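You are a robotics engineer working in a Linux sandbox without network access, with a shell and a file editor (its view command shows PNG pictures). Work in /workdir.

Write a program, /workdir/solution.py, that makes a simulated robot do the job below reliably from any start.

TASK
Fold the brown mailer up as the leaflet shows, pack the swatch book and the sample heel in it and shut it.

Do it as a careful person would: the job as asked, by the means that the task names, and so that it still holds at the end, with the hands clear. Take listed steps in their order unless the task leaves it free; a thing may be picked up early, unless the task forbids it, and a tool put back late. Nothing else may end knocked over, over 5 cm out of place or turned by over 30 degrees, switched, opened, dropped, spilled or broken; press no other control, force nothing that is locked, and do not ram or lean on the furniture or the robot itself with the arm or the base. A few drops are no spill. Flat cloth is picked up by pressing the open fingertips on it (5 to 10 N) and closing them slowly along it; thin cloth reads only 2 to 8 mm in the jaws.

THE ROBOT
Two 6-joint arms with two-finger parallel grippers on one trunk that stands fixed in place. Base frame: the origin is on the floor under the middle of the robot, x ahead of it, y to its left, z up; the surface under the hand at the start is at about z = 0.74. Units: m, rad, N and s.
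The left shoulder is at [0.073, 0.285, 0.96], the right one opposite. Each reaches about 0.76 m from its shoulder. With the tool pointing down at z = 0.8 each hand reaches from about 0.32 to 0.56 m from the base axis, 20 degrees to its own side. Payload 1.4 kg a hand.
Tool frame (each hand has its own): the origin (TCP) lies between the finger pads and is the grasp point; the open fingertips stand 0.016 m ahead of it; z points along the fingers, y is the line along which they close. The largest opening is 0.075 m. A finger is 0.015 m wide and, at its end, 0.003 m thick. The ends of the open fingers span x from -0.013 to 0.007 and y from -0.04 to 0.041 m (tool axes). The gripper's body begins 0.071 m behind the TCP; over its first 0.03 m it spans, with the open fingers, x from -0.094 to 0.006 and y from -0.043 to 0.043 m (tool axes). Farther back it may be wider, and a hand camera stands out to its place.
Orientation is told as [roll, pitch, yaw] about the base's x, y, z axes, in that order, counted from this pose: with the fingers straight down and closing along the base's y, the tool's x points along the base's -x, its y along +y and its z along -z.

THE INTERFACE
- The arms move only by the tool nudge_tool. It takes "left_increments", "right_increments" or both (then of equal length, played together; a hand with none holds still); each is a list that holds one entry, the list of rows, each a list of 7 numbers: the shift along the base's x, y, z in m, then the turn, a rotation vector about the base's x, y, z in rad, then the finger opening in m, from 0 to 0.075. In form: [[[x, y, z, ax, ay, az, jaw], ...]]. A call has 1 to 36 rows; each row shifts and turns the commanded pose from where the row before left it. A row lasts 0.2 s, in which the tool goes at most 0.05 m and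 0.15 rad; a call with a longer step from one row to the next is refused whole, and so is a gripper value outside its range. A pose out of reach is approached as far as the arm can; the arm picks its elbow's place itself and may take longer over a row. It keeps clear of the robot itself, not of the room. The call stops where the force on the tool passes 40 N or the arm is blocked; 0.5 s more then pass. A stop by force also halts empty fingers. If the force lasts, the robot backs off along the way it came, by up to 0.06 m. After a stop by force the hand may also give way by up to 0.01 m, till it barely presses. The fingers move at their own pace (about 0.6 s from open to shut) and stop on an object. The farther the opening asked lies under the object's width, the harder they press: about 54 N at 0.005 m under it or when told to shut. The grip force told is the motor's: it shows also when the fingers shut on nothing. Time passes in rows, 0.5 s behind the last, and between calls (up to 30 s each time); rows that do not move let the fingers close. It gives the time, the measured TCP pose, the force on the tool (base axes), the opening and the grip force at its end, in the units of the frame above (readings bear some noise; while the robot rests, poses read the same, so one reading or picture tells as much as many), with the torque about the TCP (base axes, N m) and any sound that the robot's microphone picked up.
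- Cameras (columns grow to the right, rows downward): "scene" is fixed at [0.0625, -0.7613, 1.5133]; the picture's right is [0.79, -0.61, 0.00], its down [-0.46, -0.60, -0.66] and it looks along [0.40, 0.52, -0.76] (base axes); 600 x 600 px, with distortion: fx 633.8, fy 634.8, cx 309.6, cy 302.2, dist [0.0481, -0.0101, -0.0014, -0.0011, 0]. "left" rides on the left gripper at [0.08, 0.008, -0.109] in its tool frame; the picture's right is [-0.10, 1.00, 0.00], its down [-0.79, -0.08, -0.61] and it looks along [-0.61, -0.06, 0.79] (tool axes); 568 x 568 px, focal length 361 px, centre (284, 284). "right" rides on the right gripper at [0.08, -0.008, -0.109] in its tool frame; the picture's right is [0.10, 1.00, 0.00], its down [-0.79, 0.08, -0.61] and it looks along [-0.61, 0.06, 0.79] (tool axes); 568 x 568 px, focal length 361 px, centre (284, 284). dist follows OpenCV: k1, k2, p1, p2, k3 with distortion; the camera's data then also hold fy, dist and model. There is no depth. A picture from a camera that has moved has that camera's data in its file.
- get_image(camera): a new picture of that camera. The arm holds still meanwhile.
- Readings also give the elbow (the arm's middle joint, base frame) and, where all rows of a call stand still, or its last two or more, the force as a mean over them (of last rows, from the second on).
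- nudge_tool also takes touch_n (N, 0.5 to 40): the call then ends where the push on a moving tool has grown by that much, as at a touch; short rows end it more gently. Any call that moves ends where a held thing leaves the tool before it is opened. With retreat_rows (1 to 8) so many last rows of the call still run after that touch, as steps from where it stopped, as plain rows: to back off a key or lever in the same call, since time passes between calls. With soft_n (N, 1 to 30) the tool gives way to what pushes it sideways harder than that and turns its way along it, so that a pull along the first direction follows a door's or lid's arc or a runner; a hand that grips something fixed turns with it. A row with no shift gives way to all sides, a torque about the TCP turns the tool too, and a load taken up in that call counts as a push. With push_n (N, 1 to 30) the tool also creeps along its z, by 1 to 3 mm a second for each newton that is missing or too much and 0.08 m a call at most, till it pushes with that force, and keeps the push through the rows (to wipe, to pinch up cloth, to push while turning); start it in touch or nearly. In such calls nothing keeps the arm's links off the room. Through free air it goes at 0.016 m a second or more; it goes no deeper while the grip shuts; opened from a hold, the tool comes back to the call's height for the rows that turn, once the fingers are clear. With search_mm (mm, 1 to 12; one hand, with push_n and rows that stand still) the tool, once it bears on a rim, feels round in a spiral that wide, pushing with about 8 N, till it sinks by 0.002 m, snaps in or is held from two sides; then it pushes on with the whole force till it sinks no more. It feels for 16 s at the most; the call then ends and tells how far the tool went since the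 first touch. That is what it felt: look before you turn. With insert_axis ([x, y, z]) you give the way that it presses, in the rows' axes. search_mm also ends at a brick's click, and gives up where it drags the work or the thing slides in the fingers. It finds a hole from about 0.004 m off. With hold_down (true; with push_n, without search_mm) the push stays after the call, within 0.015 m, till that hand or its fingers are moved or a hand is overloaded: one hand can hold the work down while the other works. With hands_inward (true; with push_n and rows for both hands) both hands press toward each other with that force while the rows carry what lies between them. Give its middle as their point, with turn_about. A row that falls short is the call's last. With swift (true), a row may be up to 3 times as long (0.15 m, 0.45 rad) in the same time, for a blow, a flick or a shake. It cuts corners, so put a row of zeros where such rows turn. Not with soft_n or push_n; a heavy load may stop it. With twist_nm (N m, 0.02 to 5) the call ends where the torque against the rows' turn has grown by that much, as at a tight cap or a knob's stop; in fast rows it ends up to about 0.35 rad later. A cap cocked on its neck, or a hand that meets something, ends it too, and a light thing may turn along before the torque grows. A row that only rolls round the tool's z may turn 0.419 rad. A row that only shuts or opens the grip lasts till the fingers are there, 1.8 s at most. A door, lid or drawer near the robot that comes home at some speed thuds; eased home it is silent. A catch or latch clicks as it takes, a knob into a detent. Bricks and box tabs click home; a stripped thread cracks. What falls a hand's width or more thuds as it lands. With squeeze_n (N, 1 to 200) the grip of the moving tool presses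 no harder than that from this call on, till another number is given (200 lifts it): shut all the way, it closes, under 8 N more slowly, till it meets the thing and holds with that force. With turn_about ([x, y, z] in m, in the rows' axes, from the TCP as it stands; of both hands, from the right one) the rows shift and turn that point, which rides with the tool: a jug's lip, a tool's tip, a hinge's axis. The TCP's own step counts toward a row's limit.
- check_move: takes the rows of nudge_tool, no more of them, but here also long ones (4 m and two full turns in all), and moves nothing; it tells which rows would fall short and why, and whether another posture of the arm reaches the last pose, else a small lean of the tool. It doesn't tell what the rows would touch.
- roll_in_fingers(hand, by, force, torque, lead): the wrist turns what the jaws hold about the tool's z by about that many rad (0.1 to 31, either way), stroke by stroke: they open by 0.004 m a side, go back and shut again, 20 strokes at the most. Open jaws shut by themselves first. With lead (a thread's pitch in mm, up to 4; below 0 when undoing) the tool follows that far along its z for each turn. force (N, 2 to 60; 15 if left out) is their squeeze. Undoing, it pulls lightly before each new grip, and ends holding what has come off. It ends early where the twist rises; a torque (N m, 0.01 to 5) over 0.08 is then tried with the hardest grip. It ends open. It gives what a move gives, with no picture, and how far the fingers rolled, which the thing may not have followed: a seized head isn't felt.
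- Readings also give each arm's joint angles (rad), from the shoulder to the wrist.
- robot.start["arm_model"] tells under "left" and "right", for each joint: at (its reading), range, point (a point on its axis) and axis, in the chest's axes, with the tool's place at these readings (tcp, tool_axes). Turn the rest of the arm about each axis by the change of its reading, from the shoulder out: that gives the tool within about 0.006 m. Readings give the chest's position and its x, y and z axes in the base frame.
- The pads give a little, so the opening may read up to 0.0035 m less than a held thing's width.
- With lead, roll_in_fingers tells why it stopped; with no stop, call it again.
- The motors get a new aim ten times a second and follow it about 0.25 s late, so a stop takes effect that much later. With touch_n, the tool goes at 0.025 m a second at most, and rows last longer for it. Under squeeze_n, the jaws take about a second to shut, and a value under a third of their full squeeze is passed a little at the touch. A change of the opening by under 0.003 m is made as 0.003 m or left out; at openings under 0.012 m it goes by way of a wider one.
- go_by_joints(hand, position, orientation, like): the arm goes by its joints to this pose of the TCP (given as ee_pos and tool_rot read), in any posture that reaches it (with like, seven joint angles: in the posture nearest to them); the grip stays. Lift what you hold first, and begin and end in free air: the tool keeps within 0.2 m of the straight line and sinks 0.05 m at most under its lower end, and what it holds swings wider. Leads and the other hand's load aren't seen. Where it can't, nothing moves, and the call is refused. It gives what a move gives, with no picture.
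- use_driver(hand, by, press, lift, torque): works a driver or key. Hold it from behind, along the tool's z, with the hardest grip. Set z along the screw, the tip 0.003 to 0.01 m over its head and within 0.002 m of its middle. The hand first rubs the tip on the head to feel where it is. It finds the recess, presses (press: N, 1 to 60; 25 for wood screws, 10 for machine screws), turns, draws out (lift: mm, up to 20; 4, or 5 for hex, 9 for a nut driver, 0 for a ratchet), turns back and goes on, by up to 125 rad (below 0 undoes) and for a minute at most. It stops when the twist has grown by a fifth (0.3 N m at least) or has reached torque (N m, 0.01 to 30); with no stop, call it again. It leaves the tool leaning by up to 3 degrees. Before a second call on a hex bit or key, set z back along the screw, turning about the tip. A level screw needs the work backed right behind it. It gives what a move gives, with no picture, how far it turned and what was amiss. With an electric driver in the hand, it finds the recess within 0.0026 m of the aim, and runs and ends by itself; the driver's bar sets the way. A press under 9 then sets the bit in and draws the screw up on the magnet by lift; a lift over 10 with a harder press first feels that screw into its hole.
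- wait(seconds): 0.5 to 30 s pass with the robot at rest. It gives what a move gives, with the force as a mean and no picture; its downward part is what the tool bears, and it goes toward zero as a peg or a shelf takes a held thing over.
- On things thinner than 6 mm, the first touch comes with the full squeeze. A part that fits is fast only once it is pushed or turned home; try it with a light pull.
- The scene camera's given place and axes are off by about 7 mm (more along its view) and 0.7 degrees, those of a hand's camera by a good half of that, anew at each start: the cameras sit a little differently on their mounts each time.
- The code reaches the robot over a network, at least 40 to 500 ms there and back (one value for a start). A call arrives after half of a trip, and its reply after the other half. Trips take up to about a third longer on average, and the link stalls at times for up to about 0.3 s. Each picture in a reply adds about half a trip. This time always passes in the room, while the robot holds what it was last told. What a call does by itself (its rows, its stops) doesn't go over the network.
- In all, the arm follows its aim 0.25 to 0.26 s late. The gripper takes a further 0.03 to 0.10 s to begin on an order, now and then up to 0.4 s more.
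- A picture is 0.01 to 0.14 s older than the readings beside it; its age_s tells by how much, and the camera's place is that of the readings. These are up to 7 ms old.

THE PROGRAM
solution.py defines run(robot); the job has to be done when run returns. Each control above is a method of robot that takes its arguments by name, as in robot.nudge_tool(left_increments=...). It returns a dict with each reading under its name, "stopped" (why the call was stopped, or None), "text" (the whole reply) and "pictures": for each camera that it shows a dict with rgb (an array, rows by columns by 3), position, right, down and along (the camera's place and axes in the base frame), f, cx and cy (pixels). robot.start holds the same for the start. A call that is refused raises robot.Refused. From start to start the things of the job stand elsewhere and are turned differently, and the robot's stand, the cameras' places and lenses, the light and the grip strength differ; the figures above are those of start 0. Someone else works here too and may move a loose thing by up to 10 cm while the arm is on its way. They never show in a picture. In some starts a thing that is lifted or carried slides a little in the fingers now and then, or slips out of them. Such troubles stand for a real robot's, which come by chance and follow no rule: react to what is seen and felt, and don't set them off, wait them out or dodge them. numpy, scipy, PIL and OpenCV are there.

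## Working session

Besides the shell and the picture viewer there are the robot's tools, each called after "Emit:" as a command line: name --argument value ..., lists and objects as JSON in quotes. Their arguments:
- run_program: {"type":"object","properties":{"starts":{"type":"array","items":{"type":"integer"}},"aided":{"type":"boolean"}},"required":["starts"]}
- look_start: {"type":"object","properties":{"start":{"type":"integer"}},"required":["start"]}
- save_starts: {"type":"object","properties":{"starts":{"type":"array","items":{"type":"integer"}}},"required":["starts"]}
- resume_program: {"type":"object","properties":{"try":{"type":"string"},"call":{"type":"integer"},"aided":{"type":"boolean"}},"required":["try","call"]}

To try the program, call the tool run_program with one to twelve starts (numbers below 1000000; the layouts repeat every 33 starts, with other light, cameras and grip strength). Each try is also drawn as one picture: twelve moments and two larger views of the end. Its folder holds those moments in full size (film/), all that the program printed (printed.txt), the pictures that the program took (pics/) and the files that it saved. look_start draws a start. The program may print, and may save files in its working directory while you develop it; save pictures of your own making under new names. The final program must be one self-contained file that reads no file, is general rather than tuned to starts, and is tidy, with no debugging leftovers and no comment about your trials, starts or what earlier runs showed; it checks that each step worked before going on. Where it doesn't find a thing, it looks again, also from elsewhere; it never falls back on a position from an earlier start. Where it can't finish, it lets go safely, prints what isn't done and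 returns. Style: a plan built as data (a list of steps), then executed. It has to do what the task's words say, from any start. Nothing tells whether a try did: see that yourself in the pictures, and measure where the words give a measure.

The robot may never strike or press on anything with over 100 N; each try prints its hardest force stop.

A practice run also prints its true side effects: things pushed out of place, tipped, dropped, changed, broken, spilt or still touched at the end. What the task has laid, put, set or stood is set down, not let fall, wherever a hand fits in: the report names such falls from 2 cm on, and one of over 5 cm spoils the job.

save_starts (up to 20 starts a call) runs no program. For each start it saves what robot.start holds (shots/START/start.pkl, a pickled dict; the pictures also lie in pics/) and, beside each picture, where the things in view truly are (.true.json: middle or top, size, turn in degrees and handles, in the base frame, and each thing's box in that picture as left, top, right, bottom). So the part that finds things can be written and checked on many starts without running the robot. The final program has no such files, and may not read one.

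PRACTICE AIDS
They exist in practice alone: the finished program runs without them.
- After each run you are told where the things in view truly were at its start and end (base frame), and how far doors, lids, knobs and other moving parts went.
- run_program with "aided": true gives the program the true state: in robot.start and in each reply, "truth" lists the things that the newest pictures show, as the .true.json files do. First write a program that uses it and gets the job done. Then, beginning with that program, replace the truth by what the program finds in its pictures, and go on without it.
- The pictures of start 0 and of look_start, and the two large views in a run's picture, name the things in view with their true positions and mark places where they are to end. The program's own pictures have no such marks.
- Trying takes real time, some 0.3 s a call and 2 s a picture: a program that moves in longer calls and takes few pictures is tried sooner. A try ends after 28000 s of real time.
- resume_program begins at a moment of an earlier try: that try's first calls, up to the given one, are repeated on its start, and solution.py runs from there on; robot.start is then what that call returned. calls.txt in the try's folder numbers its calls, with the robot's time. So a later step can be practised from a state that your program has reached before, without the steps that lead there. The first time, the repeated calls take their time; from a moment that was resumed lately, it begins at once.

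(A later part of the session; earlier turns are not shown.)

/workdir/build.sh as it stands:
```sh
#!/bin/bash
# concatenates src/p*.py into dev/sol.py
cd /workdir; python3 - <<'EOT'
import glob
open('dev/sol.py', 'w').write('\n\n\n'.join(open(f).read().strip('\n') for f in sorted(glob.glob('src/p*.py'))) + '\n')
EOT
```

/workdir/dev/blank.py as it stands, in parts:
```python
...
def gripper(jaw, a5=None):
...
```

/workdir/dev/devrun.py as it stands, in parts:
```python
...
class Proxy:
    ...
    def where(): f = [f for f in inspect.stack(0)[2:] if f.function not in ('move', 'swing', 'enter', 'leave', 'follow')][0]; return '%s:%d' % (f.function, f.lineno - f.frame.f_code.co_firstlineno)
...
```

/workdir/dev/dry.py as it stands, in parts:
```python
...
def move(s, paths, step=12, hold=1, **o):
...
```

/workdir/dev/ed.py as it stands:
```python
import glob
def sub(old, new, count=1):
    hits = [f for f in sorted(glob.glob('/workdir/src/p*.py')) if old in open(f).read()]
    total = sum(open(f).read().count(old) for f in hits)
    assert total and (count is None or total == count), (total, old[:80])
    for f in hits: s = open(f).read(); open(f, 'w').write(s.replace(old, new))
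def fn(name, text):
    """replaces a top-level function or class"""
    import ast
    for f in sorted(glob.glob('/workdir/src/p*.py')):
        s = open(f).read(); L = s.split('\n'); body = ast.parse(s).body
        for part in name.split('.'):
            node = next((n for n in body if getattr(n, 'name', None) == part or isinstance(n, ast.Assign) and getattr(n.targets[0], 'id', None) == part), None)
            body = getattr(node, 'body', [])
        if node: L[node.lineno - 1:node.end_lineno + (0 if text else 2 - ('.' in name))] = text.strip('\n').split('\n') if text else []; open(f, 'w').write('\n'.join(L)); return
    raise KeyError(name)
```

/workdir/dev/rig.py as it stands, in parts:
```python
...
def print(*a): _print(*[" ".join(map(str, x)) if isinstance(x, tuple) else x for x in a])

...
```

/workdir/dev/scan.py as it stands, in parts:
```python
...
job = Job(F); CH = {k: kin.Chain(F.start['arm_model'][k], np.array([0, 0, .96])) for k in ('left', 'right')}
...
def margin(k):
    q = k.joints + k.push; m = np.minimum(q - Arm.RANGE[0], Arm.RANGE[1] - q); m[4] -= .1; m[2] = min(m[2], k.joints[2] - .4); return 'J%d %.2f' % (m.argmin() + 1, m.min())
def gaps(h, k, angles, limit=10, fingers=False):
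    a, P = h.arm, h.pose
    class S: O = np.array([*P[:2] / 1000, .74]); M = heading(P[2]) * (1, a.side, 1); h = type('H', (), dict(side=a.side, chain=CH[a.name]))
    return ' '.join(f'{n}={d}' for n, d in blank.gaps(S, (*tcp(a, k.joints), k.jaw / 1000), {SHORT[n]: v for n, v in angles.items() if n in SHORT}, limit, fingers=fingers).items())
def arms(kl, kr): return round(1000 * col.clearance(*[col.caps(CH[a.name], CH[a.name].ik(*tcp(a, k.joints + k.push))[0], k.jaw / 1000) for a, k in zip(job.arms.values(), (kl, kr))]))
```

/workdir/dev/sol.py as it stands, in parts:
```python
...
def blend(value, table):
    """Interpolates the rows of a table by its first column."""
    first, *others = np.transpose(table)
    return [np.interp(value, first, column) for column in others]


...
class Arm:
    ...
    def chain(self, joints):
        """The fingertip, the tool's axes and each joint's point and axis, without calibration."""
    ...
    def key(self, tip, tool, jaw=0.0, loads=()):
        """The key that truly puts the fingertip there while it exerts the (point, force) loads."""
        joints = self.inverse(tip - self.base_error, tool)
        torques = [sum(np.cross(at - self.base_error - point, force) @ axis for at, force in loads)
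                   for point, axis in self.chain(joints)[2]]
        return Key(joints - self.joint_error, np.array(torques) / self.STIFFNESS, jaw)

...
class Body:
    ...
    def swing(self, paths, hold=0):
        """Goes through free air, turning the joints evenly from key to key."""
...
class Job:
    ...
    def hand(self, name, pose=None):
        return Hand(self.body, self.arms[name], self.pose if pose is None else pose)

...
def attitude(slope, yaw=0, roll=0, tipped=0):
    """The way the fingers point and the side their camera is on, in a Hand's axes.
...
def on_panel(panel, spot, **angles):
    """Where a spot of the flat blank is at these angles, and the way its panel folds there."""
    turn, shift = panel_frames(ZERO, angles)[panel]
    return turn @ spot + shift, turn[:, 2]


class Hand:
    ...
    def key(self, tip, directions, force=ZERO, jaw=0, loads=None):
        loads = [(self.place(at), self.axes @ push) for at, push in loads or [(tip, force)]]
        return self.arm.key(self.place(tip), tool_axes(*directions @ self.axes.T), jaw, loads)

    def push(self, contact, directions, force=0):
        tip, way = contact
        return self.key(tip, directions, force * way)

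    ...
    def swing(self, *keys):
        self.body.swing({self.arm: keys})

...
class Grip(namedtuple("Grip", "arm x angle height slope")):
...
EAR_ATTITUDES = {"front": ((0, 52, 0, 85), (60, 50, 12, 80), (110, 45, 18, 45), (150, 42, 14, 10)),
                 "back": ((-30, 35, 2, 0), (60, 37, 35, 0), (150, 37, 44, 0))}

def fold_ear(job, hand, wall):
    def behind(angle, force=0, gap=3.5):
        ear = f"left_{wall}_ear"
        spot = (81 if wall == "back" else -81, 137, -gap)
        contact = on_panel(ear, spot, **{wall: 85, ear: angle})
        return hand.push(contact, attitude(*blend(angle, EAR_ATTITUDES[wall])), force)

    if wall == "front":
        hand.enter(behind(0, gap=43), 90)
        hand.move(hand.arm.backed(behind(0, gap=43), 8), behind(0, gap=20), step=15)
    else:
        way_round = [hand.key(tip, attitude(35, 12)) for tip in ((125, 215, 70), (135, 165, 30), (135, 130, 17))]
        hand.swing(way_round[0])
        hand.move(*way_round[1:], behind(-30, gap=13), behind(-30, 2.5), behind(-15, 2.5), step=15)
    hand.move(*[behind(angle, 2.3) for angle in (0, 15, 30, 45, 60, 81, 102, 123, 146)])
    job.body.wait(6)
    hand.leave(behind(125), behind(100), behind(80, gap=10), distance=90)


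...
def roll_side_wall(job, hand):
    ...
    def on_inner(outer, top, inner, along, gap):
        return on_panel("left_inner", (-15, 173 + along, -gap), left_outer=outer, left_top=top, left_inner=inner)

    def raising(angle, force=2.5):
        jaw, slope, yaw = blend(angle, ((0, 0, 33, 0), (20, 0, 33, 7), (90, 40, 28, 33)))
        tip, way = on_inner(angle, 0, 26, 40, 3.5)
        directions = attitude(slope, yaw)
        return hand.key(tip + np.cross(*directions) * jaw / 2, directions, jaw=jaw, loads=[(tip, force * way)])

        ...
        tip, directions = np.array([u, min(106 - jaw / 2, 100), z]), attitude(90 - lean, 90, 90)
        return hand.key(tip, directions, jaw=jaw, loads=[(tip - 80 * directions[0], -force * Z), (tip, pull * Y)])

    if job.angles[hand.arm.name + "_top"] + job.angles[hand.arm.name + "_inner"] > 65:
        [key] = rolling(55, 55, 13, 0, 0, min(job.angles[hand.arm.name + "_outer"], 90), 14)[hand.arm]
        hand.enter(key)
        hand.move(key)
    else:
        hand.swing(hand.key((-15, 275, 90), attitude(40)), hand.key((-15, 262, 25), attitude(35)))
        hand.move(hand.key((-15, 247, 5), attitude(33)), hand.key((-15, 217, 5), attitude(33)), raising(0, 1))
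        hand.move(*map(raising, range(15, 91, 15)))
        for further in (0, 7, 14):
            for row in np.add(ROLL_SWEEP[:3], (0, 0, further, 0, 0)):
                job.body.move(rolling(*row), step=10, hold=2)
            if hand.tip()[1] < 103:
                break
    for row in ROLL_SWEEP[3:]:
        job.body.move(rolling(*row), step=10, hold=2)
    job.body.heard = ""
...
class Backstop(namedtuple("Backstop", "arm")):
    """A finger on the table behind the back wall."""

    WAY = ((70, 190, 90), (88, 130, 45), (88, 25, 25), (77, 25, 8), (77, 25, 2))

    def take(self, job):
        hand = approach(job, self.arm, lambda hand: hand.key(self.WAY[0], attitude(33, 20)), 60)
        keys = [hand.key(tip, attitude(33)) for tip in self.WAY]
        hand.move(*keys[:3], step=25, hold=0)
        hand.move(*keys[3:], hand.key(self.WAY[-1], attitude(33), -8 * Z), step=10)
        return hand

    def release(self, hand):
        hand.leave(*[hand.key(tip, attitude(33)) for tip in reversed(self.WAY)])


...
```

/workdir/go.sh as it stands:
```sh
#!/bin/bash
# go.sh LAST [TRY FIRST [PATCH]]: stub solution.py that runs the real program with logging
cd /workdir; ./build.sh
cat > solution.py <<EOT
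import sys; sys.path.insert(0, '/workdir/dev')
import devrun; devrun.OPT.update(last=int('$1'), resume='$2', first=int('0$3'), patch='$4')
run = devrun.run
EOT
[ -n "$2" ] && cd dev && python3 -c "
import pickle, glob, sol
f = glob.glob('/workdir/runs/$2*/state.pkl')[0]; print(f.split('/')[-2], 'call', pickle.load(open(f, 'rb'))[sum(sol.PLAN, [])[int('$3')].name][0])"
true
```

```bash
cd /workdir/dev; cat > shirt.py <<'E'
from scan import *
POLY=np.array([(480,365),(485,310),(540,272),(520,235),(520,210),(560,195),(650,195),(700,240),(780,350),(780,390),(520,390)])
def hmap(shifts):
    H=np.zeros((800,1000),np.float32)
    for s in shifts:
        m=np.zeros((800,1000),np.uint8); cv2.fillPoly(m,[(POLY+s).astype(np.int32)],1); d=cv2.distanceTransform(m,cv2.DIST_L2,3); H=np.maximum(H,m*np.minimum(120,30+.9*d))
    return H
H30=hmap([(0,0)]); H18=hmap([(-50,100),(-50,150),(0,50),(50,0)])
W = np.random.default_rng(0).dirichlet([.12] * 8, 200)
def points(a,k):
    tip,R,H=a.chain(k.joints); return {n: tip-16*R[:,2]+np.r_[v,W@v]@R.T for n,v in blank.gripper(k.jaw,-R.T@H[4][1]).items()}
def pen(a,k,H=H30):
    P=np.concatenate(list(points(a,k).values())); h=H[np.clip(P[:,1],0,799).astype(int),np.clip(P[:,0],0,999).astype(int)]
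    return int(np.where(h>0,h-P[:,2],-99).max())
def trunk(a,k):
    tip, R, H = a.chain(k.joints); c, m = tip + R @ (95, 8, -136), tip + R @ (-94, 0, -100)
    return int(min(max(c[0] - 175, c[2] - 138), max(m[0] - 175, m[2] - 150), max(H[4][0][0] - 200, H[4][0][2] - 290)))
E
cat > s1.py <<'E'
from shirt import *
a=job.arms['left']
print('step 16'); h=job.hand('left',(465,0,0)); ang=dict(front=87,back=88,left_inner=24,left_front_ear=88,left_back_ear=88)
for att in [(33,0,0),(33,20,0),(33,35,0),(33,50,0),(40,20,20),(40,35,20),(45,20,45),(48,0,80),(48,20,80),(38,30,-20)]:
    print(att,[(pen(a,k),pen(a,k,H18),margin(k),gaps(h,k,ang,20)) for tip in ((-15,262,25),(-15,247,5),(-15,217,5)) for k in [h.key(tip,attitude(*att))]])
print('step 13')
for x0,y0 in ((412,0),(380,0),(412,-45),(380,-45)):
  h=job.hand('left',(x0,y0,0))
  for att in [(35,2,0),(35,12,0),(45,2,0),(45,8,15),(50,2,20),(55,2,0)]:
    o=[]
    for angle,gap in ((-30,35),(-30,13),(0,3.5)):
        ang=dict(front=85,back=85,left_back_ear=angle); k=h.push(on_panel('left_back_ear',(81,137,-gap),**ang),attitude(*att)); o.append((pen(a,k),pen(a,k,H18),margin(k),gaps(h,k,{**ang,'left_back_ear':90},8,True)))
    print(x0,y0,att,o)
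E
python3 s1.py
```

```text
step 16
(33, 0, 0) [(24, 46, 'J4 0.38', ''), (54, 65, 'J5 0.47', 'body:table=16'), (47, 55, 'J5 0.45', 'body:table=16')]
(33, 20, 0) [(-3, 22, 'J5 0.44', ''), (23, 33, 'J5 0.44', 'body:table=16'), (34, 40, 'J5 0.45', 'body:table=16')]
(33, 35, 0) [(-44, 1, 'J5 0.50', ''), (-12, 15, 'J5 0.51', 'body:table=16'), (-17, 3, 'J5 0.55', 'body:table=16')]
(33, 50, 0) [(-99, -75, 'J5 0.65', ''), (-99, -97, 'J5 0.68', 'body:table=16'), (-99, -55, 'J3 0.64', 'body:table=16')]
(40, 20, 20) [(-23, -13, 'J5 0.56', ''), (8, 12, 'J5 0.57', ''), (1, -1, 'J5 0.58', '')]
(40, 35, 20) [(-42, -23, 'J5 0.63', ''), (-17, -11, 'J5 0.64', ''), (-15, -5, 'J5 0.68', '')]
(45, 20, 45) [(-45, -40, 'J5 0.66', ''), (-34, -34, 'J5 0.66', ''), (-56, -54, 'J5 0.68', '')]
(48, 0, 80) [(-42, 9, 'J6 0.48', ''), (-24, 18, 'J6 0.53', 'cam:table=17'), (-65, -13, 'J6 0.63', 'cam:table=17')]
(48, 20, 80) [(-99, -79, 'J5 0.72', ''), (-83, -59, 'J5 0.73', 'cam:table=17'), (-99, -99, 'J5 0.75', 'cam:table=17')]
(38, 30, -20) [(-33, 10, 'J5 0.55', ''), (-1, 9, 'J5 0.56', 'body:table=1'), (-5, 7, 'J5 0.59', 'body:table=1')]
step 13
412 0 (35, 2, 0) [(21, 21, 'J5 0.48', ''), (28, 21, 'J5 0.48', ''), (33, 0, 'J5 0.47', '')]
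412 0 (35, 12, 0) [(33, 25, 'J5 0.52', ''), (37, 7, 'J5 0.51', ''), (18, 1, 'J5 0.51', '')]
412 0 (45, 2, 0) [(-2, -2, 'J3 0.60', ''), (5, 1, 'J5 0.65', ''), (13, -15, 'J5 0.65', '')]
412 0 (45, 8, 15) [(-18, -26, 'J5 0.68', ''), (-17, -23, 'J5 0.67', ''), (-10, -33, 'J5 0.67', '')]
412 0 (50, 2, 20) [(-27, -57, 'J3 0.59', ''), (-30, -55, 'J5 0.74', ''), (-36, -54, 'J5 0.74', '')]
412 0 (55, 2, 0) [(-23, -23, 'J3 0.54', ''), (-15, -19, 'J3 0.74', ''), (-7, -31, 'J5 0.83', 'body:wingL=6')]
380 0 (35, 2, 0) [(21, 9, 'J5 0.48', ''), (25, -14, 'J5 0.48', ''), (14, -13, 'J5 0.47', '')]
380 0 (35, 12, 0) [(29, -9, 'J5 0.52', ''), (21, -7, 'J5 0.52', ''), (-13, -47, 'J5 0.51', '')]
380 0 (45, 2, 0) [(-2, -10, 'J5 0.66', ''), (5, -57, 'J5 0.65', ''), (0, -39, 'J5 0.65', '')]
380 0 (45, 8, 15) [(-24, -38, 'J5 0.68', ''), (-19, -82, 'J5 0.68', ''), (-18, -91, 'J5 0.67', '')]
380 0 (50, 2, 20) [(-45, -89, 'J5 0.75', ''), (-45, -68, 'J5 0.75', ''), (-44, -98, 'J5 0.74', '')]
380 0 (55, 2, 0) [(-23, -37, 'J4 0.82', ''), (-15, -79, 'J5 0.83', ''), (-15, -95, 'J5 0.83', 'body:wingL=6')]
412 -45 (35, 2, 0) [(-24, -30, 'J5 0.50', ''), (-9, -14, 'J5 0.49', ''), (-1, -17, 'J5 0.49', '')]
412 -45 (35, 12, 0) [(-5, -10, 'J5 0.56', ''), (2, -9, 'J5 0.55', ''), (5, -55, 'J5 0.54', '')]
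412 -45 (45, 2, 0) [(-68, -69, 'J3 0.59', ''), (-36, -70, 'J5 0.67', ''), (-27, -80, 'J5 0.66', '')]
412 -45 (45, 8, 15) [(-85, -95, 'J5 0.70', ''), (-82, -94, 'J5 0.70', ''), (-52, -99, 'J5 0.69', '')]
412 -45 (50, 2, 20) [(-99, -99, 'J3 0.55', ''), (-99, -99, 'J3 0.75', ''), (-99, -99, 'J5 0.76', '')]
412 -45 (55, 2, 0) [(-99, -99, 'J3 0.49', ''), (-99, -99, 'J3 0.70', ''), (-56, -99, 'J5 0.84', 'body:wingL=6')]
380 -45 (35, 2, 0) [(-29, -54, 'J5 0.50', ''), (-9, -57, 'J5 0.49', ''), (-8, -60, 'J5 0.49', '')]
380 -45 (35, 12, 0) [(-5, -64, 'J5 0.56', ''), (-3, -79, 'J5 0.56', ''), (-30, -99, 'J5 0.55', '')]
380 -45 (45, 2, 0) [(-68, -79, 'J5 0.67', ''), (-36, -97, 'J5 0.67', ''), (-35, -92, 'J5 0.67', '')]
380 -45 (45, 8, 15) [(-91, -99, 'J5 0.71', ''), (-88, -99, 'J5 0.70', ''), (-99, -99, 'J5 0.70', '')]
380 -45 (50, 2, 20) [(-99, -99, 'J5 0.77', ''), (-99, -99, 'J5 0.76', ''), (-99, -99, 'J5 0.76', '')]
380 -45 (55, 2, 0) [(-99, -99, 'J3 0.80', ''), (-99, -99, 'J5 0.85', ''), (-99, -99, 'J5 0.84', 'body:wingL=6')]
```

```bash
cd /workdir/dev; cat > s2.py <<'E'
from shirt import *
a=job.arms['left']; h=job.hand('left',(412,0,0))
for T in (EAR_ATTITUDES['back'],((-30,45,6,14),(0,44,14,12),(60,37,35,0),(150,37,44,0)),((-30,46,6,10),(0,44,16,8),(45,37,32,0),(150,37,44,0))):
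    o=[]
    for angle,gap in ((-30,35),(-30,13),(-15,3.5),(0,3.5),(15,3.5),(30,3.5),(45,3.5),(60,3.5)):
        ang=dict(front=85,back=85,left_back_ear=angle); k=h.push(on_panel('left_back_ear',(81,137,-gap),**ang),attitude(*blend(angle,T))); o.append((angle,pen(a,k),pen(a,k,H18),' '.join(g for g in gaps(h,k,{**ang,'left_back_ear':90},22,True).split() if 'wing' in g)))
    print(T); [print('   ',x) for x in o]
ang=dict(front=85,back=76,lid=-5,left_back_ear=-33)
for tip,att in (((125,215,150),(45,12,14)),((140,170,90),(45,12,14)),((135,140,45),(45,12,14)),((135,130,17),(45,12,14)),((110,215,110),(45,25,14)),((135,165,60),(45,12,14)),((135,165,30),(45,12,14))):
    k=h.key(tip,attitude(*att)); print(tip,att,pen(a,k),pen(a,k,H18),margin(k),gaps(h,k,ang,30,True))
h=job.hand('left',(415,0,0)); ang={n:90 for n in PANELS}; ang.update(base=0,lid=-5,flap=55)
for tip,att in (((70,190,90),(33,20)),((70,190,90),(33,)),((88,130,45),(33,)),((88,80,35),(33,)),((80,160,110),(33,10)),((88,110,80),(33,)),((88,70,52),(33,)),((88,25,25),(33,))):
    k=h.key(tip,attitude(*att)); print(tip,att,pen(a,k),pen(a,k,H18),margin(k),gaps(h,k,ang,16,True))
h=job.hand('left',(465,0,0))
for T in (((0, 0, 33, 0,0), (20, 0, 33, 7,0), (90, 40, 28, 33,0)),((0, 0, 36, 33,10), (20, 0, 33, 33,0), (90, 40, 28, 33,0))):
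  for angle in (0,15,30,45,60):
    jaw,*att=blend(angle,T); ang=dict(left_outer=angle,left_inner=26); tip,way=on_panel('left_inner',(-15,213,-3.5),**ang); d=attitude(*att); k=h.key(tip+np.cross(*d)*jaw/2,d,jaw=jaw)
    print(angle,pen(a,k),pen(a,k,H18),margin(k),gaps(h,k,ang,26))
E
python3 s2.py
```

```text
((-30, 35, 2, 0), (60, 37, 35, 0), (150, 37, 44, 0))
    (-30, 21, 21, '')
    (-30, 28, 21, '')
    (-15, 37, -1, '')
    (0, 15, 0, '')
    (15, -11, -3, '')
    (30, -44, -64, '')
    (45, -99, -99, '')
    (60, -99, -99, '')
((-30, 45, 6, 14), (0, 44, 14, 12), (60, 37, 35, 0), (150, 37, 44, 0))
    (-30, -17, -26, 'body:wingL=22')
    (-30, -17, -23, 'body:wingL=14')
    (-15, -2, -25, 'body:wingL=20')
    (0, 0, -41, '')
    (15, -16, -33, '')
    (30, -45, -98, '')
    (45, -99, -99, '')
    (60, -99, -99, '')
((-30, 46, 6, 10), (0, 44, 16, 8), (45, 37, 32, 0), (150, 37, 44, 0))
    (-30, -19, -20, '')
    (-30, -11, -17, 'body:wingL=13')
    (-15, 4, -24, 'body:wingL=19')
    (0, -3, -32, '')
    (15, -20, -26, '')
    (30, -65, -99, '')
    (45, -99, -99, '')
    (60, -99, -99, '')
(125, 215, 150) (45, 12, 14) -95 -99 J4 0.38 
(140, 170, 90) (45, 12, 14) -46 -65 J3 0.60 
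(135, 140, 45) (45, 12, 14) -27 -27 J5 0.68 f:bearL=21 f:wingL=26 body:wingL=23
(135, 130, 17) (45, 12, 14) -5 -7 J5 0.69 f:bearL=15 body:wingL=20
(110, 215, 110) (45, 25, 14) -71 -88 J5 0.70 
(135, 165, 60) (45, 12, 14) -20 -38 J5 0.67 
(135, 165, 30) (45, 12, 14) 9 -8 J5 0.67 f:bearL=24
(70, 190, 90) (33, 20) -41 -51 J5 0.48 
(70, 190, 90) (33,) -31 -34 J4 0.44 
(88, 130, 45) (33,) 6 -3 J5 0.44 
(88, 80, 35) (33,) -26 -30 J5 0.45 f:back=16 f:bearL=16 f:outerL=14
(80, 160, 110) (33, 10) -64 -65 J5 0.45 
(88, 110, 80) (33,) -45 -52 J5 0.44 
(88, 70, 52) (33,) -57 -75 J5 0.45 f:back=16 f:lid=14 f:bearL=15 f:outerL=14 f:wingL=14
(88, 25, 25) (33,) -65 -72 J5 0.48 f:back=16 f:lid=13 f:bearL=15 f:outerL=14 f:wingL=14 body:lid=12 body:outerL=15 body:wingL=12 cam:wingL=16
0 34 38 J5 0.45 body:table=26
15 1 -3 J5 0.44 
30 -28 -31 J5 0.43 
45 -56 -57 J5 0.43 
60 -99 -99 J5 0.48 
0 -10 -1 J5 0.60 
15 -39 -20 J5 0.57 
30 -99 -39 J5 0.56 
45 -99 -99 J5 0.58 
60 -99 -99 J5 0.60 
```

```bash
cd /workdir/dev; cat > e1.py <<'E'
from ed import *
sub('"back": ((-30, 35, 2, 0), (60, 37, 35, 0), (150, 37, 44, 0))}','"back": ((-30, 45, 6, 14), (0, 44, 16, 12), (60, 37, 35, 0), (150, 37, 44, 0))}')
sub('way_round = [hand.key(tip, attitude(35, 12)) for tip in ((125, 215, 70), (135, 165, 30), (135, 130, 17))]','way_round = [hand.key(tip, attitude(45, 12, 14)) for tip in ((120, 215, 110), (138, 160, 60), (132, 130, 20))]')
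sub('WAY = ((70, 190, 90), (88, 130, 45),','WAY = ((70, 190, 100), (88, 128, 65),')
sub('''        jaw, slope, yaw = blend(angle, ((0, 0, 33, 0), (20, 0, 33, 7), (90, 40, 28, 33)))
        tip, way = on_inner(angle, 0, 26, 40, 3.5)
        directions = attitude(slope, yaw)
''','''        jaw, slope, roll = blend(angle, ((0, 0, 35, 10), (20, 0, 32, 0), (90, 40, 28, 0)))
        tip, way = on_inner(angle, 0, 26, 40, 3.5)
        directions = attitude(slope, 33, roll)
''')
sub('''        hand.swing(hand.key((-15, 275, 90), attitude(40)), hand.key((-15, 262, 25), attitude(35)))
        hand.move(hand.key((-15, 247, 5), attitude(33)), hand.key((-15, 217, 5), attitude(33)), raising(0, 1))
''','''        high, low, *way_in = [hand.key(tip, attitude(36, 33, 10))
                              for tip in ((-35, 270, 90), (-35, 258, 25), (-32, 247, 5), (-15, 217, 5))]
        hand.swing(high, low)
        hand.move(*way_in, raising(0, 1))
''')
E
python3 e1.py; cd ..; ./build.sh; cd dev; python3 dry.py 30 3 27 > /tmp/d1.txt; diff <(sed -E 's/ 1[0-9]{3} / /' /tmp/d0.txt) <(sed -E 's/ 1[0-9]{3} / /' /tmp/d1.txt); cd ..; ./go.sh 99; cat lg.sh sm.sh
```

```text
#!/bin/bash
# lg.sh RUNPREFIX [first last]: the log of these steps
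cd /workdir; for d in $([ -d runs/$1 ] && echo runs/$1 || ls -d runs/$1*); do echo "#### $d"; awk -v a=${2:-0} -v b=${3:-99} '/^== /{on=($2>=a && $2<=b)} on' $d/log.txt | grep -v "take:2\|release:.*\] *$\|LOOK[0-9]* d[-0-9,]* *$\|let_go.*\] *$" | sed 's/ g0.0//g; s/(the readings.*//; s/; the commanded pose.*//; s/roll_side_wall/roll/; s/\(\]\) [lr]\[-[67][0-9],[45][0-9][^]]*g2\.[0-9]\]/\1/'; done
#!/bin/bash
# sm.sh PREFIX: one-line summaries
for d in /workdir/runs/$1*; do echo "$(basename $d) $(grep -o 'book=[^ ]*' $d/log.txt | tail -1) $(grep -o 'heel=[^ ]*' $d/log.txt | tail -1) $(grep -o '@[-0-9,]*' $d/log.txt | tail -1) tuck:$(awk '/^== 26/,/^== 27/' $d/log.txt | grep -v LOOK | grep -o ' lid=[0-9]*' | tail -2 | tr -d '\n') miss:$(grep MISS $d/log.txt | awk '{printf " %s",$2}') maxF:$(grep -o 'F[lr][-0-9,]*=[0-9]*' $d/log.txt | cut -d= -f2 | sort -n | tail -1) tilt:$(grep -o 'TILT[0-9]*' $d/log.txt | cut -c5- | sort -n | tail -1)"; done
```

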